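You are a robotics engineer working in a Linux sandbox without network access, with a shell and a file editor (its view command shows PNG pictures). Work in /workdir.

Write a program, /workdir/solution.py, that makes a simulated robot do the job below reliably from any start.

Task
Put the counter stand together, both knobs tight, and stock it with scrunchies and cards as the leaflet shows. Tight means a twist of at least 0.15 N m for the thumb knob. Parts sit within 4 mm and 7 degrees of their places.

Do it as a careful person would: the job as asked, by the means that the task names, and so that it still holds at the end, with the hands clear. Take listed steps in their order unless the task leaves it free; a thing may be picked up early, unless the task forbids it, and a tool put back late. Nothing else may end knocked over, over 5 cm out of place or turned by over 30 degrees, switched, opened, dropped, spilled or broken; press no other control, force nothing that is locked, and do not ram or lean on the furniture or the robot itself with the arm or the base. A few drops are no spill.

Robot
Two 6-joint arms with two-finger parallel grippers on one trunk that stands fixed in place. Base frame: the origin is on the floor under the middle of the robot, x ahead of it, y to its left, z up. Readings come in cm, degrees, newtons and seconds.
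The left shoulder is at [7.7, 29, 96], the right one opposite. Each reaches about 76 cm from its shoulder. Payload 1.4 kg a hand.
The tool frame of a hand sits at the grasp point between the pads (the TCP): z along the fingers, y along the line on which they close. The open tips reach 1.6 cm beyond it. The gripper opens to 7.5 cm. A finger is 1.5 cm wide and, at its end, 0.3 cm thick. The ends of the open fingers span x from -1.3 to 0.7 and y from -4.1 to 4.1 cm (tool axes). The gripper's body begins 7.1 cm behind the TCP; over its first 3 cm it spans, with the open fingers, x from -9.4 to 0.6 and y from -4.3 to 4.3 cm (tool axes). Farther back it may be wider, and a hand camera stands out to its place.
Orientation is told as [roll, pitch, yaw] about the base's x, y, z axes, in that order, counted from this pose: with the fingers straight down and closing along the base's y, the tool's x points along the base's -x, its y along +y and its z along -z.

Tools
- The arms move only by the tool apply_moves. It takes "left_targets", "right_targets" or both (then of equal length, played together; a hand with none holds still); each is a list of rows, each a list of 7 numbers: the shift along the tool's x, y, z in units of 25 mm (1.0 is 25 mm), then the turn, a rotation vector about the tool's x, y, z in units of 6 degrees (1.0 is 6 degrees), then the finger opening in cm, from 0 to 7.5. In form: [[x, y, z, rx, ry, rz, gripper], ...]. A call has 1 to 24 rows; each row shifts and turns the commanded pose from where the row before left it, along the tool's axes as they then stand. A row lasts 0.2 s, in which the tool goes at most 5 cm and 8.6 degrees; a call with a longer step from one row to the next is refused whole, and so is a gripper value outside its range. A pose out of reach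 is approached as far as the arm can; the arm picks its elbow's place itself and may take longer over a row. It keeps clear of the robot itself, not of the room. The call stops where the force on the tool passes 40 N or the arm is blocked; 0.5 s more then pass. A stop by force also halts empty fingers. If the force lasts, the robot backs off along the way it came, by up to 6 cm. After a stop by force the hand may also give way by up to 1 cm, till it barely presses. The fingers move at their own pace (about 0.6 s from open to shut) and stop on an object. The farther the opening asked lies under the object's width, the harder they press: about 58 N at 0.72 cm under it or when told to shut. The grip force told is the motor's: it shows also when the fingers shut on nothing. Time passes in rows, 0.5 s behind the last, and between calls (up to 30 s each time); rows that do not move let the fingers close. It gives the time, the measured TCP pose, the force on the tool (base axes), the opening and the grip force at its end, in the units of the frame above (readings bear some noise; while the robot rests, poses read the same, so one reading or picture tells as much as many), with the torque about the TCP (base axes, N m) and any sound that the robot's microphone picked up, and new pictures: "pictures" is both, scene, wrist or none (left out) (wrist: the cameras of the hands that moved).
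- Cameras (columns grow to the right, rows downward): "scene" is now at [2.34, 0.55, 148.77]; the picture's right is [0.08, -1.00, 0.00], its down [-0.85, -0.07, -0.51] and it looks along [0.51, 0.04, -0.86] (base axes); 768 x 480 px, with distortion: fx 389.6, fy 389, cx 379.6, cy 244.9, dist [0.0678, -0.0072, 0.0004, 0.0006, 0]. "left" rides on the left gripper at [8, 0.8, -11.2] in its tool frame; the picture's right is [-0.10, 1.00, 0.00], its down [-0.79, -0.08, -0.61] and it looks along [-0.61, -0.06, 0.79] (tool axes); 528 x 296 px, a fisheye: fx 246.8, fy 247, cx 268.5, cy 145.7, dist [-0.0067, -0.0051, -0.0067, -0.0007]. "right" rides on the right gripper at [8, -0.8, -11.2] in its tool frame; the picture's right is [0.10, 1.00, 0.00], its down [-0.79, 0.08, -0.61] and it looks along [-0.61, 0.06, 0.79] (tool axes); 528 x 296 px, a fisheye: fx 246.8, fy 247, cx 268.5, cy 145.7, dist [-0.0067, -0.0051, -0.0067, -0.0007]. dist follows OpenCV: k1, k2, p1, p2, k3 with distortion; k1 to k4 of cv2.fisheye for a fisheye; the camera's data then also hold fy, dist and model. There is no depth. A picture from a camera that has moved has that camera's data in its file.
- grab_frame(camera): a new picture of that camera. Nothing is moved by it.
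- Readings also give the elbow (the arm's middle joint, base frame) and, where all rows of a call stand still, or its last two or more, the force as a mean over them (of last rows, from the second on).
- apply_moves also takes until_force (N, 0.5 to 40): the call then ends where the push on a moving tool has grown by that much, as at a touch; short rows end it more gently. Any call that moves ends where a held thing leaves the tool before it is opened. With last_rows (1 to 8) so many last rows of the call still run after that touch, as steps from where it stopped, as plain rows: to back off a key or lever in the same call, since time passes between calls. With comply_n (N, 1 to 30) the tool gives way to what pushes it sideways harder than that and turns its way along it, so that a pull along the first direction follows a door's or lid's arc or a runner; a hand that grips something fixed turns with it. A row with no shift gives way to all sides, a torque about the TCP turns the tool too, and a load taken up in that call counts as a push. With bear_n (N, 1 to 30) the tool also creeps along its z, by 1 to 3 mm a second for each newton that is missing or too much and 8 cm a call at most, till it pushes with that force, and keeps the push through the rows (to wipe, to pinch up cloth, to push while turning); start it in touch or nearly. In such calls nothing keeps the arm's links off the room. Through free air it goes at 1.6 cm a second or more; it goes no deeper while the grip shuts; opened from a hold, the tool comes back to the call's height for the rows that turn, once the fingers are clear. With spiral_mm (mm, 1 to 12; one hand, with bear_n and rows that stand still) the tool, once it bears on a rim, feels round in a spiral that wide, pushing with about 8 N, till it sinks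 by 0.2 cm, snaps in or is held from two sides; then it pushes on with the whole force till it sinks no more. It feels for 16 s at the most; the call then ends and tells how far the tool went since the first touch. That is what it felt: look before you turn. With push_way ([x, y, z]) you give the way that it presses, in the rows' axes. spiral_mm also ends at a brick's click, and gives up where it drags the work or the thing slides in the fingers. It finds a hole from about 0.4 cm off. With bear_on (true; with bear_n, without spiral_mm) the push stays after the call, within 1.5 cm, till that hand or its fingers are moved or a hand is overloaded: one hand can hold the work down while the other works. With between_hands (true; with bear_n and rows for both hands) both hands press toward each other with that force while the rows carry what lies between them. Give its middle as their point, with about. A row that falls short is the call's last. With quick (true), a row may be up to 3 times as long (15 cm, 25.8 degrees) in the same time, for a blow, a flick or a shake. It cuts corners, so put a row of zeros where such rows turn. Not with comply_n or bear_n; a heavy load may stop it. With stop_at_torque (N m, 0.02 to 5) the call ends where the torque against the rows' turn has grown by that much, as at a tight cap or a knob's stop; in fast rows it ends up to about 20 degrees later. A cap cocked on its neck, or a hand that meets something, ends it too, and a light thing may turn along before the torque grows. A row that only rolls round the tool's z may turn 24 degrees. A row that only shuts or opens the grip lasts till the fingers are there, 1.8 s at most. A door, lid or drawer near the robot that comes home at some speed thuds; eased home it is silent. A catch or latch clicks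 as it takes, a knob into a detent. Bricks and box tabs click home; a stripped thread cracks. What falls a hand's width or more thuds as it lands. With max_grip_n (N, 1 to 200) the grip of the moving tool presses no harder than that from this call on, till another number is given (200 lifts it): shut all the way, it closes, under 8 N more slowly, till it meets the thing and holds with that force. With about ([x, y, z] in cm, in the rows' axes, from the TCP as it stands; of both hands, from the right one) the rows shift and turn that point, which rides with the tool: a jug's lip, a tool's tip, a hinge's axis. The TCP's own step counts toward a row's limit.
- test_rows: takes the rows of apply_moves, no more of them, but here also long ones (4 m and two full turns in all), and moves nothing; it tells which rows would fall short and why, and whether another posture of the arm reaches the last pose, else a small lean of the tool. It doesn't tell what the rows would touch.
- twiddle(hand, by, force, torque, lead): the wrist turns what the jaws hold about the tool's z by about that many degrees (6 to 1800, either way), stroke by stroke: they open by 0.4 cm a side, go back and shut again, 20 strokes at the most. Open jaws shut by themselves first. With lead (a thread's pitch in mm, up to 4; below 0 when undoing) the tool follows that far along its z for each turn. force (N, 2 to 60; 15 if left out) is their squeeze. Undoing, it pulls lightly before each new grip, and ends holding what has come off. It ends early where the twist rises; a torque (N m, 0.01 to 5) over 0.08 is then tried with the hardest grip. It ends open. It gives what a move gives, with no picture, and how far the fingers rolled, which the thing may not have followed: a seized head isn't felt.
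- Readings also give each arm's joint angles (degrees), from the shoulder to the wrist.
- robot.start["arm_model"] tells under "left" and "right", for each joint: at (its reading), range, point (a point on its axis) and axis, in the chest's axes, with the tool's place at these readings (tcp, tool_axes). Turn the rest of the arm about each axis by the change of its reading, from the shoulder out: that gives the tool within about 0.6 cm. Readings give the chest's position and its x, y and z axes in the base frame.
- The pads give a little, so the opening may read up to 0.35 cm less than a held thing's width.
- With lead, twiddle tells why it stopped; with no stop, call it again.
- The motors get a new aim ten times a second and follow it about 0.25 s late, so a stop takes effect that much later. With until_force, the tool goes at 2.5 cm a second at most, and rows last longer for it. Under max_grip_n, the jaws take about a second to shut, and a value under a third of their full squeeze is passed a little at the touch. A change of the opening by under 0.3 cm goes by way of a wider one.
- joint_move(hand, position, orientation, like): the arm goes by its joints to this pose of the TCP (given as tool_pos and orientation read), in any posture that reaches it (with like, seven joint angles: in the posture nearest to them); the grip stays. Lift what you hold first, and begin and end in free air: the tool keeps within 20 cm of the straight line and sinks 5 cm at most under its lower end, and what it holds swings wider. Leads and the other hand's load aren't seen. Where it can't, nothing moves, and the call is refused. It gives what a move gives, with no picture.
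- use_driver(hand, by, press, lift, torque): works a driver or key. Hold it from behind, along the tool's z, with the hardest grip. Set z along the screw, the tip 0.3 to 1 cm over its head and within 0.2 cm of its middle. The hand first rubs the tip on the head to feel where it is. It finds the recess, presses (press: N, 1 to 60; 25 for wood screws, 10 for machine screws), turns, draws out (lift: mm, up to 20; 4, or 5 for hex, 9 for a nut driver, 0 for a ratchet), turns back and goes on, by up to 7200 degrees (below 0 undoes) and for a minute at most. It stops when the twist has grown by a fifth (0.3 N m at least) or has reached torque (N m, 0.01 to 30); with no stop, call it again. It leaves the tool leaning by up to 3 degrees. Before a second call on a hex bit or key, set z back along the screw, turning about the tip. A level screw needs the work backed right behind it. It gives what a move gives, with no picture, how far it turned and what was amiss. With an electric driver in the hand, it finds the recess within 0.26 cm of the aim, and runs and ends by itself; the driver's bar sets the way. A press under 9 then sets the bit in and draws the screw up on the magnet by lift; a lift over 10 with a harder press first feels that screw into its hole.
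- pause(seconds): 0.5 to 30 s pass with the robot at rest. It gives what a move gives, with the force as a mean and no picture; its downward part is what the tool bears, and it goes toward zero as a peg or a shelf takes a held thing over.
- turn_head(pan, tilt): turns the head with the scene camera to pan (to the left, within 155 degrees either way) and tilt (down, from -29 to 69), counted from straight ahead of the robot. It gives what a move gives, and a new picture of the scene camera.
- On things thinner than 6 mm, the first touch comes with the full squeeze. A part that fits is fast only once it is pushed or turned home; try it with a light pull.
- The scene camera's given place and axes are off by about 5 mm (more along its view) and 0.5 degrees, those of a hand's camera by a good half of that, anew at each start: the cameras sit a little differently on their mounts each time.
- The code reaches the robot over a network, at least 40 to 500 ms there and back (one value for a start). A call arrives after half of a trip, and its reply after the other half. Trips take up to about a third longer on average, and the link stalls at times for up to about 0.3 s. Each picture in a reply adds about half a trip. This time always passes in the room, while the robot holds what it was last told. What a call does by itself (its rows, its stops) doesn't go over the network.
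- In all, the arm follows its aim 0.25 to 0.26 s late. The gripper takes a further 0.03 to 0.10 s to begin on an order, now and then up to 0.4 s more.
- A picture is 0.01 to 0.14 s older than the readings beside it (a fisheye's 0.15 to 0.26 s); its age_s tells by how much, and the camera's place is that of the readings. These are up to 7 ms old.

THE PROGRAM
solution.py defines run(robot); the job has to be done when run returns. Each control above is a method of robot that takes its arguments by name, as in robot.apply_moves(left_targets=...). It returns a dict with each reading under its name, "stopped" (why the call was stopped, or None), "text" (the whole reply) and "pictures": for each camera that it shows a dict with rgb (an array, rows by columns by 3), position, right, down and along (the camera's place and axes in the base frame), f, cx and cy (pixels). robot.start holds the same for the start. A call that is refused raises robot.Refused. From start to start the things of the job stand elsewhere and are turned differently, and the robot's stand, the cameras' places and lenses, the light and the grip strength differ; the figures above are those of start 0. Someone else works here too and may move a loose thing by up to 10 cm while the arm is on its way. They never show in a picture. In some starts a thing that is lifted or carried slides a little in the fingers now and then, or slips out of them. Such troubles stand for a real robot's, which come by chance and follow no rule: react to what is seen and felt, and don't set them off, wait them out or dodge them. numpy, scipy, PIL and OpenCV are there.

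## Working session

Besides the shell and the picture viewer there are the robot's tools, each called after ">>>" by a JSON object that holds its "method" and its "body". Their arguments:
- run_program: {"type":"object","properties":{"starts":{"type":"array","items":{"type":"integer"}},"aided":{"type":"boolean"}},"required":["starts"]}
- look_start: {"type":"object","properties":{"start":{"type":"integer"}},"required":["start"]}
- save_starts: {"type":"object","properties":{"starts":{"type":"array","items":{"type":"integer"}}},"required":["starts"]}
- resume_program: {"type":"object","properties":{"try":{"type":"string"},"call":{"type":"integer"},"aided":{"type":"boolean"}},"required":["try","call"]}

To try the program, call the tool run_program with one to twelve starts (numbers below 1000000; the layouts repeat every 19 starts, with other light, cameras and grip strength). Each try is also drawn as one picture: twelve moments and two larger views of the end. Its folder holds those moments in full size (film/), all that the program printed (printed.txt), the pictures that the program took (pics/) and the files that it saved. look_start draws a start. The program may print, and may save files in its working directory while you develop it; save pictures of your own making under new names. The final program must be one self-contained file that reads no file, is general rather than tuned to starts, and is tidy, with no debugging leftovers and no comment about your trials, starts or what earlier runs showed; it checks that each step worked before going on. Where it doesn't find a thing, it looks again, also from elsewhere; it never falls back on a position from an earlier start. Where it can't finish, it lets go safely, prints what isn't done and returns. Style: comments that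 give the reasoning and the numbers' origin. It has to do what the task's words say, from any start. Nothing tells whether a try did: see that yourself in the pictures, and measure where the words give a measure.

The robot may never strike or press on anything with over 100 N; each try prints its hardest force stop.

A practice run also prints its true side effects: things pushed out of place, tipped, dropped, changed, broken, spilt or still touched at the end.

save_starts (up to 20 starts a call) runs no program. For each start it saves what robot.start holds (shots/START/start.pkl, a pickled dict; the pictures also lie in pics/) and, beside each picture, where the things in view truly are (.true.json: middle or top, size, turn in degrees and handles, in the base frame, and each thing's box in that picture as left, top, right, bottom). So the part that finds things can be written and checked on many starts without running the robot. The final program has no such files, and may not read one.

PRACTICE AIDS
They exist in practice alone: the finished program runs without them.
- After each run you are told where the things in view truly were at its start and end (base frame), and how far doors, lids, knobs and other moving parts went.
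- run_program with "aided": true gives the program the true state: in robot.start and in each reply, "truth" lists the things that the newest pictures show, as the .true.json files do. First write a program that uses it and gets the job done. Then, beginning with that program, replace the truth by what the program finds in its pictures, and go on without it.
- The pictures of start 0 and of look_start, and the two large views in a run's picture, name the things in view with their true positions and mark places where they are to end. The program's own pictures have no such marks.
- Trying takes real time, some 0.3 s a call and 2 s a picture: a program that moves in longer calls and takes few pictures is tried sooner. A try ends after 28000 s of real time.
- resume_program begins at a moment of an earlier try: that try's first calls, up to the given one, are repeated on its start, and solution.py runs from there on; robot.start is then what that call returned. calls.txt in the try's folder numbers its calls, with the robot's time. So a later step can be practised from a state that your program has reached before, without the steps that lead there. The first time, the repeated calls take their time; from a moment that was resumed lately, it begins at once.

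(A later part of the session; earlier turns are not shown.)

```bash
cd /workdir/dev; sed -n 440,760p p80_job.py
```

```text
        for _ in range(10 * 360 // np.ptp(yaws)):
            arm.grip(0, max_grip_n=200)
            if abs(arm.width - 2.45) > 0.4:
                raise self.lose(knob, "is not on its stud")
            done = 1
            while done < len(tools) and twist < TIGHT:
                count = 3 if twist < 0.1 else 1
                arm.press(tools[done:done + count], -1.5 * EZ, led=True)
                felt.append(arm.twist())
                done, twist = done + count, felt[-1] - min(np.median(felt), 0.15)
            dbg('felt', np.array(felt[-8:]), twist_to(tools[min(done, len(tools)) - 1], arm.at)[:3])
            arm.press([arm.at] * 2, 0 * EZ)
            arm.grip(4.0)
            if twist >= TIGHT:
                print(f"The {place.name} is tight at {twist:.2f} N m.")
                place.finished = True
                knob.attach(self.rail, place.local, spread(0.03, 0.3))
                arm.line(arm.at @ shift(z=-2.5))
                return
            arm.take_aim()
            arm.follow(arm.reach(tools[::-1]))
        raise Trouble(f"the {place.name} does not get tight")

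    def slide_rack(self, end):
        """Slides the rack to a pose by the foot of a card, which is pushed down so that it stays in its slot."""
        twist, arm = twist_to(self.rack.at, end), self.nearest(self.rack)
        track = between(self.rack.at, end, int(max(norm(twist[:3]) / 0.3, norm(twist[3:]) / (1.5 * DEG))) + 2)
        options = []
        for card, tilt in itertools.product(self.all("card", "loose"), (25, 35, 45)):
            grip = pads((0, 0, 2.6), 0, tilt, 0.7)
            joints = arm.joints_for(track @ card.local @ grip)
            way_in = arm.joints_for(np.array([card.at @ grip @ shift(z=-cm) for cm in range(0, 9, 2)]))
            room = arm.clearance(way_in, self.solids([card, self.rack]), 6).min()
            if card.parent and card.at[2, 2] > 0.98 and room > 0.1:
                options.append((min(arm.leeway(joints).min(), 10) + 4 * min(room, 1.5) - tilt / 100, card, grip))
        if not options:
            raise Trouble("the rack cannot be moved")
        _, card, grip = max(options, key=lambda option: option[0])
        self.close_in(arm, card, grip, 6.0, -2 * (card.at @ grip)[:3, 2])
        arm.grip(0, max_grip_n=30)
        tools = track @ card.local @ grip
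        arm.press(tools, 3 * unit(np.gradient(tools[:, :3, 3], axis=0)) - 3.5 * EZ, led=True)
        dbg('slid', card, twist[:2], twist[5] / DEG, (arm.at - tools[-1])[:3, 3], arm.force)
        arm.press([arm.at] * 2, -EZ)
        at = arm.at @ inv(card.local @ grip)
        at = shift(*at[:2, 3], TABLE) @ turn(EZ, heading(at[:, 0]))
        self.rack.attach(None, at, self.rack.sliding(at, 0.6, 3))
        arm.grip(6.0)
        arm.line(arm.at @ shift(z=-8), 0.7)  # only then are the fingers clear of the card's top
        if not self.look([arm], self.rack):
            raise self.lose(self.rack, "did not follow the hand")
        dbg('rack', rel(self.rack, end), tr('card'))

    def present_header(self, header, goal):
        """The nearest pose of the rack at which the fingers can take the header flat between them.

        The arm needs some cm of reach to spare, for it grows unsteady as its elbow straightens.
        """
        arm, rack = self.nearest(self.rack), self.rack
        obstacles = self.solids([thing for thing in self.things if rack in (thing, thing.parent)])
        least = min(obstacles.gap(put(rack.at, rack.skin)).min() - 0.1, 2)
        onward = self.costs(arm, header, goal, GRIPS["header"], 2.5 * EZ)[:, 0] < np.inf
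        grips = header.local @ np.array([grip.at for grip in GRIPS["header"]])[onward]
        moves = np.array(list(itertools.product(range(-20, 5), range(-8, 9), range(-60, 21, 4))))
        ends = np.array([shift(x, y) @ rack.at @ turn(EZ, yaw) for x, y, yaw in moves])
        leeway = np.min([arm.leeway(arm.joints_for(shift(z=up) @ ends[:, None] @ grips)) for up in (0, 4)], 0)
        leeway = leeway.max(1, initial=0)
        bother = 6 if self.rack_stood is None else 12  # a second slide has to be worth more than the first
        effort = norm(moves * (1, 1, 0.25)) + bother * moves.any(1) - 4 * np.minimum(leeway, 8)
        for i in np.argsort(effort):
            if leeway[i] > 3 and (not moves[i].any() or self.table.gap(put(ends[i], rack.skin)).max() < -1 and all(
                    obstacles.gap(put(at, rack.skin)).min() > least for at in between(rack.at, ends[i], 6))):
                dbg('present', moves[i], leeway[i])
                return ends[i] if moves[i].any() else None
        raise Trouble("the header is out of reach")

    def return_rack(self):
        for _ in range(3 * (self.rack_stood is not None)):
            off = twist_to(self.rack_stood, self.rack.at)
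            if norm(off[:3]) > 2 or norm(off[3:]) > 10 * DEG:
                self.slide_rack(self.rack_stood)
        self.rack_stood = None

    def crown(self, place):
        """Stands the header in the rail's slot: one corner first, along to the slot's end, and then level."""
        header, = self.all("header")
        for _ in range(3):
            end = self.present_header(header, place.at) if header.parent is self.rack else None
            if end is None:
                break
            self.rack_stood = self.rack.at if self.rack_stood is None else self.rack_stood
            self.slide_rack(end)
        checkpoint(self, 'presented')
        arm, header, seat = self.bring(place, 2.5 * EZ)
        depth, corner = RIDGE_TOP - SLOT_FLOOR, np.array([0, 7 * arm.sign, 0])  # the corner next to the camera

        def dipped(slant, inset, up):
            return (place.at @ pose(corner + (0, -inset * arm.sign, depth + up)) @ turn(EX, -slant * arm.sign)
                    @ pose(-corner) @ inv(header.local))

        def heights():
            """Looks how far the two lower corners are from the slot's floor."""
            header.loosen(header.jolt(0.1, 2))
            self.sway(0.1)
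            if self.look(eyes, header) is False and not arm.load:
                raise self.lose(header, "has not stayed in its slot")
            dbg('header', rel(header, place.at), tr('header'), tr('rail'))
            return norm(put(inv(place.at) @ header.at, [corner, -corner])[:, ::2])

        arm.line(dipped(8, 0.8, 1.2))
        slot = put(place.at, [(0, -4, 0), (0, 4, 0), (0, 0, 4)])
        eyes = [arm] + (self.watch(self.other(arm), slot, arm.camera) or [None])
        for _ in range(4):
            heights()
            arm.line(dipped(8, 0.8, 0.8), 0.3)
            heights()
            if arm.peck(dipped(8, 0.8, 0), put(header.local, corner), 0.7, np.array([0, 1, -1, 2, -2, 3, -3]) * 0.08):
                # The slot is only a millimetre longer than the header, so the corner is pushed against its end.
                way = [(8, inset) for inset in np.linspace(0.8, -0.2, 8)]
                way += [(slant, -0.2) for slant in range(7, -1, -1)]
                pushes = [min(i / 2, 2.5) * arm.sign * place.at[:3, 1] - 1.5 * EZ for i in range(len(way))]
                arm.press([dipped(*step, -depth) for step in way + [(0, 0)] * 3], pushes + [-2 * EZ] * 3,
                          put(header.local, corner), led=True)
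                arm.press([arm.at] * 2, -0.5 * EZ)
                if heights().max() < 0.45:
                    self.release(arm, self.rail, -3 * arm.at[:3, 2])
                    header.attach(self.rail, seat, spread(0.1, 2))
                    if heights().max() > 0.45:
                        raise self.lose(header, "is not down in its slot")
                    return
            arm.line(dipped(8, 0.8, 1.2), 0.3)
        raise Trouble("the header does not go into its slot")

    def hook_on(self, place, short):
        """Threads a card onto its hook from the front, and lets it down `short` cm before its place."""
        run, inward = place.local[0, 3] - HOOK_TIP, place.at[:3, 0]
        arm, card, seat = self.bring(place, (short - run - 2) * inward, shift(x=-short))

        def before(out, up=CARD_PLAY):
            return place.at @ shift(-out, 0, up) @ inv(card.local)

        def hole():
            """Looks where the card's hole is, from the hook's tip."""
            card.loosen(card.jolt(0.1, 3))
            self.sway(0.1)
            self.look([arm], card)
            dbg('card', rel(card, place.at))
            return put(inv(place.at) @ card.at, CARD_HOLE * EZ) - (-run, 0, CARD_HOLE + CARD_PLAY)

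        for _ in range(4):
            hole()
            arm.line(before(run + 1), 0.5)
            hole()
            arm.take_aim()
            arm.home_in(before(run + 0.3), -inward, about=put(card.local, CARD_HOLE * EZ))
            arm.line(before(short), 0.3)
            on, *off = hole()
            if on > 1.0 and norm(off) < 0.55:  # one that butts against the tip gets 0.8 cm, as the stand gives way
                arm.line(before(short, 0.1), 0.3)
                self.release(arm, self.rail, -2.5 * inward)
                card.attach(self.rail, seat @ shift(x=-short), spread(0.15, 2))
                return
            arm.line(before(run + 1.5), 0.3)
        raise Trouble(f"the {place.name} does not go onto its hook")

    def hang(self, place):
        """Hangs a card near the tip of its hook, clear of its neighbours, and pushes it on to its place.

        A card keeps any twist that it gets on a hook. The push with two fingertips squares it.
        """
        if not place.filled:
            for each in self.places:  # the fingers may brush the neighbours, so these are looked at again
                each.finished &= each.kind != "card" or abs(each.local[1, 3] - place.local[1, 3]) > 6
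            self.hook_on(place, 1.2)
        card = place.thing
        tips = [shift(-0.32, 0, CARD_HOLE) @ tool_axes(0, tilt) @ shift(0.7, 0, -1.55) for tilt in (38, 46, 55)]
        tips, arm = max(itertools.product(tips, self.arms[::-1]),
                        key=lambda pair: min(pair[1].leeway(pair[1].joints_for(place.at @ pair[0])), 4))
        for attempt in range(4):
            arm.opening, before = 6.0, place.at @ shift(x=-3.5) @ tips
            (arm.travel if norm((arm.at - before)[:3, 3]) > 4 else arm.line)(before)
            card.loosen(spread(0.15, (2, 2, 8)))
            if not self.look([arm], card):
                raise self.lose(card, "is not on its hook")
            dbg('hangs', rel(card, place.at), [t for t in tr('hang') if abs(t[0][1] - card.at[1, 3]) < 2.5])
            out, _, _, askew, _, twisted = twist_to(place.at, card.at)
            if out > -0.25 and abs(twisted) < 3.5 * DEG:
                place.finished = True
                return
            arm.opening = 2.2 * np.cos(twisted)  # halfway between the hook and either edge
            # It hangs askew if the hook is off the middle of the hole, 3.5 cm above the card's centre
            # of gravity. The fingertips take it along sideways by that much as it slides.
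            push = max(-out, 0.1) + 0.08 * attempt * (out < -0.25)  # friction would leave it as short again
            way = np.array([1, np.clip(3.5 * askew / push, -0.4, 0.4) * (abs(twisted) < 15 * DEG), 0])
            arm.home_in(place.at @ pose(out * EX - 2 * way) @ tips, -place.at[:3, :3] @ way, within=0.15)
            arm.line(place.at @ pose(out * EX + push * way) @ tips, 0.1)
            card.attach(self.rail, place.local @ shift(x=(inv(place.at) @ arm.at @ inv(tips))[0, 3]), spread(0.15, 2))
            arm.line(place.at @ shift(x=-1.5) @ tips, 0.15)
        raise Trouble(f"the {place.name} does not hang square")

    def locate(self, view, thing):
        """A lost part may be in its place after all. A scrunchie may even have dropped there."""
        for place in self.places:
            dropped_in = thing.kind == "scrunchie" and thing.fallen and place.takes(thing)
            if place.thing is thing or dropped_in and place is self.next_place():
                thing.attach(place.base, place.seat, spread((1.0 if thing.kind == "card" else 0.15, 0.15, 0.15), 2))
                if self.observe(view, thing, spread(0, 0)).good:
                    place.thing, thing.state, thing.fallen = thing, "home", False
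                    return
        super().locate(view, thing)

    def next_place(self):
        return next((place for place in self.places if not place.done), None)

    def recover(self):
        """Clears the view and finds every part again, looking from elsewhere for those that are lost."""
        dropped = [thing for thing in self.things if thing.state == "lost" and thing.fallen]
        for arm in self.arms:
            arm.back_out()
        with contextlib.suppress(Trouble):  # either arm may have to wait for the other to leave
            self.park(self.right)
        for arm in self.arms:
            self.park(arm)
        self.survey(self.view())
        for arm, x, y in itertools.product(self.arms, (40, 52), (12, 35)):
            if not arm.load and any(thing.state == "lost" for thing in self.things):
                arm.travel(shift(x - 10, y * arm.sign, 104) @ tool_axes((y - 35) * arm.sign, x - 10), WIDE)
                self.survey(self.view(arm))
        for arm in self.arms:
            if arm.load and arm.load.kind not in ("header", "card"):  # it may sit badly in the fingers
                dropped.append(arm.load)
                with contextlib.suppress(Trouble):
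                    self.put_down(arm, self.spots(arm.load))
        for thing in self.things:
            thing.fallen |= thing.state == "lost"  # the next search tries its other ways to lie too
            if thing in dropped and thing.state == "loose":
                self.study(thing)

    def inspect(self):
        """Looks, with the arms out of the way, whether all that has been done still holds."""
        done = [place for place in self.places if place.done]
        self.recover()
        for place in done:
            if not place.done:
                raise Trouble(f"the {place.name} has left its place")

    def advance(self, place):
        if place.kind in ("scrunchie", "rail"):
            self.draw_near()
        if place.kind == "card":
            self.return_rack()
        {"post": self.plug, "upright": self.plug, "scrunchie": self.thread, "rail": self.lay,
         "knob": self.screw, "header": self.crown, "card": self.hang}[place.kind](place)

    def work(self):
        """Fills the places in order. After a setback it looks round and starts that step over."""
        setbacks, upset = [], True
        while True:
            place = self.next_place()
            if setbacks.count(place) == PATIENCE:
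                return
            try:
                if not self.calibrated:
                    self.begin()
                elif upset:
                    upset = False
                    self.recover()
                elif place:
                    checkpoint(self, place.name)
                    self.advance(place)
                    if all(each.done for each in self.places if each.kind == place.kind):
                        self.inspect()
                else:
                    return
            except (Trouble, self.robot.Refused, np.linalg.LinAlgError) as trouble:
                print(f"Setback: {trouble}.")
                dbg('TROUBLE', trouble)
                setbacks.append(place)
                upset = True
                if setbacks.count(place) == 2 and place and place.kind == "card" and not self.all("card", "held"):
                    self.places.sort(key=lambda each: each is place)  # the other cards may be in its way

    def leave(self):
        """Sets down what the hands still hold, takes them away, and tells what is left to do."""
        for arm in self.arms:
            try:
                arm.back_out()
                if arm.load:
                    spots = self.spots(arm.load)  # a card cannot be laid flat; stood on its edge, it lies down itself
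                    self.put_down(arm, spots + [at @ inv(arm.load.rests[0]) for at in spots])
                self.park(arm)
            except (Trouble, self.robot.Refused) as trouble:
                print(f"The {arm.side} hand is not clear: {trouble}.")
        undone = [place.name for place in self.places if not place.done]
        print(f"Not done: {', '.join(undone)}." if undone else "The stand is built and stocked.")


def run(robot):
    job = Job(robot)
    try:
        job.work()
        checkpoint(job, 'end')
    finally:
        job.leave()
```

```bash
cd /workdir/dev; cat p50_arm.py
```

```text
# ---------------------------------------------------------------- the arms
# The chain of robot.start["arm_model"], brought to a posture with the upper arm upright
# and the rest level: each joint's place on the link before it, and its axis.
LINKS = (((0, 0, 0), 2), ((2, 0, 0), 1), ((0, 0, 26.4), 1), ((24.5, 0, 6), 1), ((7.4, 0, 0), 2), ((0, 0, 0), 0))
FLANGE = shift(16.63, 0, -4.4) @ turn(EY, 90)
LIMITS = np.array([[-120, -60, -66, -88, -88, -118], [120, 118, 76, 88, 88, 118]]) * DEG
MASSES = ((1, 1.3, (0, 0, 13)), (2, 1.0, (12, 0, 5)), (3, 0.45, (6, 0, 4)), (5, 1.1, (6, 0, -0.3)))  # link, kg, where
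FRICTION = np.array([0.25, 0.72, 0.52, 0.42, 0.42, 0.37]) * DEG  # how far each joint trails its command
BACKLASH = np.array([0.16, 0.05, 0.01, 0.04, 0.05, 0.03]) * DEG  # and how far the link trails the reading
DROOP = np.array([0, -0.15, -0.15, 0, 0, 0]) * DEG  # makes up for the weight that the motors leave uncarried
STIFFNESS = np.array([80, 80, 80, 10, 10, 10])  # N m per radian
WIDE = 7.5

# One finger with its pad in the plane y = 0, fitted to its outline in the hand cameras.
WAIST = [(0.4, 0, -0.37), (0.4, 0.66, -0.37), (-2.07, 0, -0.37), (-2.07, 0.4, -0.37)]
FINGER = [WAIST + [(0.4, 0, 1.55), (0.4, 0.3, 1.55), (-0.7, 0, 1.55), (-0.7, 0.1, 1.55)],
          WAIST + [(0.4, 0.3, -4.07), (0.4, 2.35, -4.07), (-4.55, 0.1, -4.07), (-4.55, 1.5, -4.07)]]
KNUCKLE = [(x, y, z) for x, z in ((0.6, -3.8), (-4.6, -3.8), (0.6, -7.2), (-9.4, -7.2), (-9.4, -5.8)) for y in (0, 2.9)]
FINGERS = {side: sum((solid("black", np.multiply(part, (1, side, 1))) for part in FINGER),
                     solid(None, np.multiply(KNUCKLE, (1, side, 1)))) for side in (-1, 1)}
PALM = (box(None, (-9.4, 0.8), (-4.6, 4.6), (-10, -5.9)) + box(None, (-7.6, -1.2), (-3.2, 3.2), (-20, -10))
        + box(None, (-1, 9.8), (-2, 2), (-13.3, -10.2)))
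LIMBS = {1: box(None, (-4.5, 4.5), (-5, 5), (-11, 31)), 2: box(None, (-4, 28), (-4.5, 4.5), (0, 10)),
         3: box(None, (-3.5, 11), (-4.5, 4.5), (-3.5, 9))}
DECK = box(None, (-8, 17.2), (-44, 44), (79.5, 84.6)) + box(None, (-6, 6), (-7, 7), (84, 155))

# The same as balls (x, y, z, radius), to keep the moving arm clear of things.
FINGER_BALLS = np.array([(-0.15, 0.15, 1.15, 0.42), (-0.15, 0.3, 0.2, 0.55), (-1.1, 0.25, 0.1, 0.5),
                         (-0.4, 0.65, -1.4, 0.8), (-2.1, 0.55, -1.5, 0.7), (-0.7, 1.2, -3.4, 1.2),
                         (-3.1, 1.0, -3.5, 1.1)] + [(x, 1.4, -6, 1.4) for x in (-0.7, -3.2, -5.7, -8.1)])
PALM_BALLS = np.array([(x, y, -8.3, 1.5) for x in (-0.7, -4.4, -8.1) for y in (-3, 0, 3)]
                      + [(-4.4, 0, -11.5, 3.2), (-4.4, 0, -16.6, 3.6), (8.3, -0.6, -11.7, 1.6),
                         (8.3, 0.6, -11.7, 1.6), (5, 0, -11.9, 1.3), (2, 0, -12, 1.3)])
LIMB_BALLS = {2: np.array([(0, 0, 0, 5.5), (8, 0, 6, 4), (16, 0, 6, 4), (24.5, 0, 6, 4.5)]),
              3: np.array([(7.4, 0, 5.5, 3.8), (3.5, 0, 3, 3.5)])}


class Trouble(Exception):
    """A step did not go as planned; whoever catches this looks again and starts it over."""


def tool_axes(yaw, tilt=0.0, roll=0.0):
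    """Fingers down, then swung `tilt` away from the camera's side, which faces heading `yaw`."""
    return turn(EZ, yaw) @ turn(EY, 180 - tilt) @ turn(EZ, roll)


def between(start, end, count):
    """Poses along a straight line, without the first."""
    twist = twist_to(start, end)
    return np.array([moved(start, twist * (i + 1) / count) for i in range(count)])


class Linkage:
    """An arm's kinematics and their errors: each joint has an offset and sags under its load."""

    def __init__(self, belief, sign):
        self.belief, self.base = belief, shift(6, 30 * sign, 96)
        self.lean = self.base @ turn(EY, -0.9) @ inv(self.base)
        self.offsets = Numbers(belief, np.array([0, 0.4, 0, 0.5, 0, 0]) * DEG,
                               np.array([0.75, 0.5, 0.9, 3.2, 1.7, 1.8]) * DEG)
        self.sag = Numbers(belief, np.array([0, 0.04, 0, 0.4, 0.75, 0]) * DEG,
                           np.array([0.01, 0.02, 0.12, 0.2, 0.2, 0.01]) * DEG)
        self.read, self.slack = np.zeros(6), np.zeros(6)

    def frames(self, joints):
        """Poses of the six links and the tool, for one posture or an array of them."""
        out, at = [], self.base
        for (offset, axis), value in zip(LINKS, np.moveaxis(joints, -1, 0)):
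            step = np.tile(pose(offset), np.shape(value) + (1, 1))
            a, b = (axis + 1) % 3, (axis + 2) % 3
            step[..., a, a] = step[..., b, b] = np.cos(value)
            step[..., b, a], step[..., a, b] = np.sin(value), -np.sin(value)
            at = at @ step
            out.append(at)
        return out + [at @ FLANGE]

    def solve(self, tools):
        """Joint angles for tool poses, elbow up; NaN where out of reach."""
        wrist = inv(self.base) @ tools @ inv(FLANGE)
        x, y, z = np.moveaxis(wrist[..., :3, 3], -1, 0)
        swing = np.arctan2(y, x)
        cos, sin = np.cos(swing)[..., None], np.sin(swing)[..., None]
        outward = cos * wrist[..., 0, :] + sin * wrist[..., 1, :]
        sideways = cos * wrist[..., 1, :] - sin * wrist[..., 0, :]
        pitch = np.arctan2(-wrist[..., 2, 0], outward[..., 0])
        out, up = np.hypot(x, y) - 2 - 7.4 * np.cos(pitch), z + 7.4 * np.sin(pitch)
        upper, fore, span = 26.4, np.hypot(24.5, 6), np.hypot(out, up)
        span = np.where((span > 8) & (span < upper + fore - 0.35), span, np.nan)
        shoulder = np.arctan2(out, up) - np.arccos((upper ** 2 + span ** 2 - fore ** 2) / (2 * upper * span))
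        slope = np.arctan2(upper * np.cos(shoulder) - up, out - upper * np.sin(shoulder)) + np.arctan2(6, 24.5)
        return np.stack([swing, shoulder, slope - shoulder, pitch - slope, np.arcsin(np.clip(sideways[..., 0], -1, 1)),
                         np.arctan2(-sideways[..., 2], sideways[..., 1])], -1)

    def loads(self, joints):
        """Gravity's torque on each joint, N m."""
        frames = self.frames(joints)
        out = np.zeros(np.shape(joints))
        for link, mass, where in MASSES:
            place = frames[link] @ np.r_[where, 1]
            for j in range(1, link + 1):
                lever, axis = place - frames[j][..., 3], frames[j][..., LINKS[j][1]]
                out[..., j] += 0.098 * mass * (lever[..., 0] * axis[..., 1] - lever[..., 1] * axis[..., 0])
        return out

    def error(self, joints):
        return self.offsets.values + self.sag.values * self.loads(joints)

    @property
    def at(self):
        return self.lean @ self.frames(self.read + self.error(self.read) + self.slack)[-1]

    def motion(self, joints):
        """The tool's twist for a unit turn of each joint."""
        frames = self.frames(joints)
        return np.transpose([twist_map(inv(frame) @ frames[-1])[:, 3 + axis]
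                             for frame, (_, axis) in zip(frames, LINKS)])

    def rates(self):
        motion = self.motion(self.read + self.error(self.read))
        out = np.zeros((6, len(self.belief.doubt)))
        out[:, self.offsets.slot], out[:, self.sag.slot] = motion, motion * self.loads(self.read)
        return out


class Arm:
    """Moves one hand. Poses are where the fingers truly are; joints are as the motors read them."""

    def __init__(self, rig, side):
        self.rig, self.side, self.sign = rig, side, 1 if side == "left" else -1
        self.linkage = Linkage(rig.belief, self.sign)
        self.mount = Node(rig.belief, self.linkage, np.eye(4), spread(0.4, 0.4))
        self.tool = Node(rig.belief, self.mount, np.eye(4), self.PLAY)
        self.load, self.hold, self.way_out = None, None, None
        self.dead_ends = []  # poses to which no way was found
        self.note(rig.robot.start)
        self.aim, self.opening = self.reading, WIDE
        self.goal, self.lead, self.trim = self.linkage.read, np.zeros(6), np.zeros(6)
        self.stale = np.inf
        self.bracket = inv(self.reading) @ View(rig.robot.start["pictures"][side]).at
        self.camera = Node(rig.belief, self.tool, self.bracket, spread(0.28, 0.28))

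    PLAY = spread(0.07, 0.16)  # what the calibration leaves unexplained from posture to posture

    def note(self, reply):
        """Takes in the readings of a reply."""
        if self.side + "_tool_pos" in reply:
            self.width = reply[self.side + "_gripper_width"]
            self.force = np.array(reply[self.side + "_contact_force"])
            self.torque = np.array(reply[self.side + "_ft_torque"])
            axes = Rotation.from_euler("xyz", reply[self.side + "_orientation"], degrees=True).as_matrix()
            joints = np.delete(reply[self.side + "_joint angles"], 2) - np.array([0, 0, 90, 0, 90, 0])
            self.read(pose(reply[self.side + "_tool_pos"], axes) @ tool_axes(0),
                      joints * [-self.sign, 1, 1, 1, self.sign, -self.sign] * DEG, 1.0)

    def read(self, reading, joints, trust):
        """Joint angles and the tool's pose are both told rounded; together they are finer."""
        scale = np.repeat([0.1, 1.0], 3)
        rates = scale[:, None] * self.linkage.motion(joints)
        miss = scale * twist_to(self.linkage.frames(joints)[-1], reading)
        joints = joints + np.linalg.solve(rates.T @ rates + trust * np.eye(6), rates.T @ miss)
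        keep = np.exp(-abs(joints - self.linkage.read).sum() / (30 * DEG))
        self.reading, self.linkage.read = reading, joints
        self.tool.local = moved(np.eye(4), keep * twist_to(np.eye(4), self.tool.local))
        self.tool.loosen((1 - keep ** 2) * self.PLAY, keep)

    @property
    def at(self):
        return self.tool.at

    def joints_for(self, tools):
        joints = self.linkage.solve(inv(self.linkage.lean) @ tools @ inv(self.mount.local @ self.tool.local))
        return joints - self.linkage.error(joints)

    def leeway(self, joints):
        """Degrees to the nearest joint limit; negative if out of reach. Straightening the elbow gains little."""
        room = np.minimum((joints - LIMITS[0]) * (1, 1, 0.2, 1, 1, 1) - (0, 0, 0.6 * DEG, 0, 0, 0), LIMITS[1] - joints)
        return np.nan_to_num(room.min(-1) / DEG, nan=-99)

    def fingers(self):
        return sum((FINGERS[side].placed(shift(y=side * self.width / 2)) for side in (-1, 1)), PALM)

    def body(self):
        frames = self.linkage.frames(self.linkage.read)
        return sum((limb.bulk(frames[link]) for link, limb in LIMBS.items()), self.fingers().bulk(self.at))

    def balls(self, joints, opening, load=None):
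        """Middles, for each of some postures, and radii of the balls of hand and forearm and a load's points."""
        frames = self.linkage.lean @ self.linkage.frames(joints + self.linkage.error(joints))
        hand = [PALM_BALLS] + [(FINGER_BALLS + (0, opening / 2, 0, 0)) * (1, side, 1, 1) for side in (-1, 1)]
        if load is not None:
            hand.append(np.c_[load, np.zeros(len(load))])
        groups = [(frames[-1] @ self.mount.local, np.concatenate(hand))]
        groups += [(frames[link], balls) for link, balls in LIMB_BALLS.items()]
        return (np.concatenate([balls[:, :3] @ at[:, :3, :3].transpose(0, 2, 1) + at[:, None, :3, 3]
                                for at, balls in groups], 1), np.concatenate([balls[:, 3] for _, balls in groups]))

    def clearance(self, joints, obstacles, opening, load=None):
        """The least gap to obstacles, the table and the arm's own base, for each of some postures."""
        points, radii = self.balls(joints, opening, load)
        points = points.reshape(-1, 3)
        gaps = np.minimum(obstacles.near(points, 8).gap(points), points[:, 2] - TABLE)
        gaps = np.minimum(gaps, np.maximum(norm(points[:, :2] - self.linkage.base[:2, 3]) - 8, points[:, 2] - 102))
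        return (gaps.reshape(len(joints), -1) - radii).min(1)

    def apart(self, joints, others=None):
        """The least gap to the other arm, for each of some postures of this one or of both."""
        other = self.rig.other(self)
        mine, radii = self.balls(joints, WIDE, self.carried())
        its, its_radii = other.balls(other.linkage.read[None] if others is None else others, WIDE, other.carried())
        return (norm(mine[:, :, None] - its[:, None]) - radii[:, None] - its_radii).min((1, 2))

    def rows(self, aims):
        """Rows for apply_moves that lead through commanded poses."""
        rows = []
        for aim in aims:
            twist = twist_to(self.aim, aim)
            count = int(max(norm(twist[:3]) / 4.8, norm(twist[3:]) / (8.3 * DEG))) + 1
            for step in between(self.aim, aim, count):
                twist, self.aim = twist_to(self.aim, step), step
                rows.append([*(twist[:3] / 2.5).round(5).tolist(), *(twist[3:] / (6 * DEG)).round(5).tolist(),
                             float(self.opening)])
        self.stale += len(rows)
        return rows

    def lose_aim(self):
        """The robot has moved its command itself; the reading is the best guess of it."""
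        self.aim, self.stale = self.reading, np.inf
        self.goal, self.lead = self.linkage.read, np.zeros(6)

    def steps(self, commands):
        """Rows for commanded joint angles."""
        joints = self.linkage.read
        for command in commands:
            step = np.clip(joints, command - FRICTION, command + FRICTION) - joints
            joints, self.linkage.slack = joints + step, np.clip(self.linkage.slack - step, -BACKLASH, BACKLASH)
        return self.rows(self.linkage.frames(np.clip(commands, *LIMITS))[-1])

    def leading(self, postures):
        """Commands for postures, each joint led by the friction that holds it back."""
        commands = []
        for joints in postures:
            self.lead = np.clip(self.lead + 4 * (joints - self.goal), -FRICTION, FRICTION)
            self.goal = joints
            commands.append(joints + self.lead + self.trim)
        return commands + commands[-1:]  # a still row lets the arm catch up

    def play(self, commands, **options):
        return self.rig.move({self: self.steps(commands)}, **options)

    def follow(self, postures, **options):
        return self.play(self.leading(postures), **options)

    def reach(self, tools):
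        joints = self.joints_for(tools)
        if self.leeway(joints).min() < -1:
            raise Trouble(f"the {self.side} arm does not reach")
        return joints

    def line(self, target, step=1.0, **options):
        """Moves the tool straight to a pose, `step` cm a row."""
        twist = twist_to(self.at, target)
        count = int(max(norm(twist[:3]), norm(twist[3:]) / (4 * DEG)) / step) + 1
        return self.follow(self.reach(between(self.at, target, count)), **options)

    def home_in(self, target, back=EZ, within=0.1, about=np.zeros(3), tries=3):
        """Brings a point of the tool exactly to its place, coming from the side `back`.

        The joints stick and then jump by some millimetres, so nudging does not converge.
        The same short run-up, repeated with the last miss taken off, does.
        """
        goal = self.reach(target)
        run_up = self.reach(pose(back) @ target) - goal
        way = np.where(run_up < 0, 1, -1)
        goal = goal + way * BACKLASH
        run_up = -way * (2 * FRICTION + np.maximum(abs(run_up), 0.35 * DEG))
        for _ in range(tries):
            self.goal, self.lead = goal, way * FRICTION
            self.play([goal + self.lead + self.trim + part * run_up for part in (1, 1, 0.55, 0.28, 0.1, 0, 0)])
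            miss = put(target, about) - put(self.at, about)
            if norm(np.cross(miss, unit(back))).max() < within and norm(miss).max() < within + 0.15:
                return
            self.trim = np.clip(self.trim + 0.75 * (goal - self.linkage.read), -3.5 * FRICTION, 3.5 * FRICTION)

    def peck(self, target, about, depth, offsets=(0, 0.06, -0.06)):
        """Takes points of the tool straight down through their places. Tells whether they sank in.

        Only the three middle joints move in that, so a stroke strays in their plane alone.
        It is rehearsed to just above the place, and then made at a few offsets in that plane.
        """
        self.take_aim()
        self.home_in(shift(z=0.8) @ target, within=0.05, about=about, tries=5)
        still, out, shifted = self.goal, np.array([np.cos(self.goal[0]), np.sin(self.goal[0]), 0]), target
        middle = np.array([0, 1, 1, 1, 0, 0])
        self.lead = self.lead * middle  # the others would creep on under their lead

        def stroke(offset, end):
            heights = np.r_[1.2, 1.2, np.arange(1.0, end - 0.01, -0.2)]
            postures = self.reach(np.array([pose(offset * out + height * EZ) @ shifted for height in heights]))
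            self.follow(np.where(middle, postures, still))
            return np.reshape(put(self.at, about) - put(target, about), (-1, 3))

        for _ in range(3):
            miss = stroke(0, 0.2).mean(0) - 0.2 * EZ
            dbg('  rehearsed', miss, miss @ out, np.cross(out, miss)[2])
            shifted = pose(-0.7 * (miss @ out * out + miss[2] * EZ)) @ shifted
            if abs(miss @ out) < 0.05:
                break
        for offset in offsets:
            ends = stroke(offset, -depth)
            dbg('  pecked', offset, ends.ravel())
            if ends[:, 2].max() < -0.45 * depth:
                return True
        return False

    def press(self, tools, forces, about=np.zeros(3), led=False):
        """Goes through poses, a row each, pushing at a point of the tool with forces in N.

        The joints are springs, so a push is a command beyond the pose. Each joint is wound
        up by its own share; a plain step downward would swing the soft wrist aside.
        """
        postures = self.reach(np.array(tools))
        wind = []
        for joints, tool, force in zip(postures, tools, np.broadcast_to(forces, (len(tools), 3))):
            torques = force @ (twist_map(pose(about, tool[:3, :3].T)) @ self.linkage.motion(joints))[:3] / 100
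            wind.append(torques / STIFFNESS)
        if led:
            return self.play(np.add(self.leading(postures)[:-1], wind))
        self.goal, self.lead = postures[-1], np.zeros(6)
        return self.play(postures + DROOP + wind)

    def touch_down(self, tool):
        """Sinks from a pose onto what lies just under it, with a push of 2.5 N, and eases off there."""
        self.press([tool] * 7, np.outer((0.5, 1, 1.5, 2, 2.5, 2.5, 2.5), -EZ), led=True)
        dbg('touched', (self.at - tool)[:3, 3], self.force)
        self.press([self.at] * 2, -0.5 * EZ)

    def twist(self):
        """N m against a clockwise turn: the mean of what is told and of how far the last joint is wound up."""
        return (self.torque[2] + STIFFNESS[5] * (self.linkage.solve(self.aim) - self.linkage.read)[5]) / 2

    def grip(self, opening, **options):
        self.opening = opening
        return self.rig.move({self: self.rows([self.aim])}, **options)

    def take_aim(self):
        """Rows are steps from a command that is never told; a joint move sets it outright.

        The command also creeps by some tenths of a millimetre in a hundred rows.
        """
        if self.stale > 100:
            angles = Rotation.from_matrix((self.reading @ inv(tool_axes(0)))[:3, :3]).as_euler("xyz", degrees=True)
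            aim, goal = self.reading, self.linkage.read
            try:
                reply = self.rig.call("joint_move", hand=self.side, position=aim[:3, 3].tolist(),
                                      orientation=angles.tolist())
            except self.rig.robot.Refused:
                return
            self.aim, self.goal, self.lead, self.stale = aim, goal, np.zeros(6), np.inf if reply["stopped"] else 0

    def back_out(self):
        """After a step that broke off: both hands let go of fixed things, and this one leaves the way it came in."""
        for arm in self.rig.arms:
            if not arm.load and arm.opening == 0:
                arm.grip(min(arm.width + 1.2, WIDE))
        way, self.way_out = self.way_out, None
        for part in () if way is None else (1, 0.6, 0.3):
            if self.leeway(self.joints_for(pose(part * way) @ self.at)) > 0:
                return self.line(pose(part * way) @ self.at, 0.5)

    def carried(self):
        return put(self.load.local, self.load.skin) if self.load else None

    def route(self, goal, obstacles):
        """Corner postures of a free way: straight if possible, else arched, else by chance."""
        start, load, opening = self.linkage.read, self.carried(), max(self.width, self.opening)
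        ends = self.clearance(np.array([start, goal]), obstacles, opening, load) - 0.15
        tools = self.linkage.frames(np.array([start, goal]))[-1]

        def free(a, b, margin):
            joints = np.linspace(a, b, int(abs(b - a) @ (50, 50, 40, 25, 20, 12) / 2) + 2)
            # Near either end, as much room as there is at that end will do; at a lowered margin, farther off too.
            need = np.min([ends[i] + 4 * np.maximum(abs(joints - end).sum(1) - (1.8 - margin), 0)
                           for i, end in enumerate((start, goal))], 0)
            return (self.clearance(joints, obstacles, opening, load) >= np.minimum(need, margin)).all()

        if free(start, goal, 1.8):
            return [goal]
        random = np.random.default_rng(1)
        trees = [[start]], [[goal]]
        for attempt in range(800):
            end, margin = attempt % 2, 1.8 - 0.4 * (attempt // 200)
            if attempt % 200 < 80:
                jog = random.normal(size=3) * (attempt % 200 // 8) * (0.6, 0.6, 0) + (0, 0, 3 + attempt % 8 * 2.5)
                corner, way = self.linkage.solve(pose(jog) @ tools[end]), trees[end][0]
            else:
                way = trees[end][random.integers(len(trees[end]))]
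                corner = way[-1] + random.normal(size=6) * 20 * DEG
            corner = np.clip(corner, LIMITS[0] + 3 * DEG, LIMITS[1] - 3 * DEG)
            if np.isnan(corner).any() or not free(way[-1], corner, margin):
                continue
            trees[end].append(way + [corner])
            for other in sorted(trees[1 - end], key=lambda other: len(other) + abs(other[-1] - corner).sum())[:3]:
                if free(corner, other[-1], margin):
                    corners = way + [corner] + other[::-1]
                    return (corners[::-1] if end else corners)[1:]
        return []

    def travel(self, target, opening=None, right_of_way=True):
        """Goes to a pose round whatever is in the way."""
        self.opening = self.opening if opening is None else opening
        goal, self.way_out = self.reach(target), None
        if right_of_way and self.apart(np.linspace(self.linkage.read, goal, 9)[1:]).min() < 4:
            self.rig.park(self.rig.other(self))
        self.take_aim()
        self.trim = 0.4 * self.trim + 0.6 * DROOP
        postures, corners = [self.linkage.read], self.route(goal, self.rig.obstacles(self))
        if not corners:
            self.dead_ends.append(target)
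            raise Trouble(f"no free way for the {self.side} arm")
        for corner in corners:
            if len(postures) > 1:  # the arm lags, and would cut the corner unless it waits there
                postures += postures[-1:] * 2
            fine = np.linspace(postures[-1], corner, 13)
            tools = self.linkage.frames(fine)[-1]
            steps = np.array([twist_to(a, b) for a, b in zip(tools, tools[1:])])
            rows = int(12 * max(norm(steps[:, :3]).max() / 4, norm(steps[:, 3:]).max() / (7.6 * DEG))) + 1
            postures += list(np.linspace(postures[-1], corner, rows + 1)[1:])
        # A half-length last row keeps the arm from overshooting.
        reply = self.follow(postures[1:-1] + [0.25 * postures[-2] + 0.75 * goal, goal])
        if reply["stopped"] or norm(self.at[:3, 3] - target[:3, 3]) > 2.5:
            raise Trouble(f"the {self.side} arm stopped on its way: {reply['stopped']}")
```

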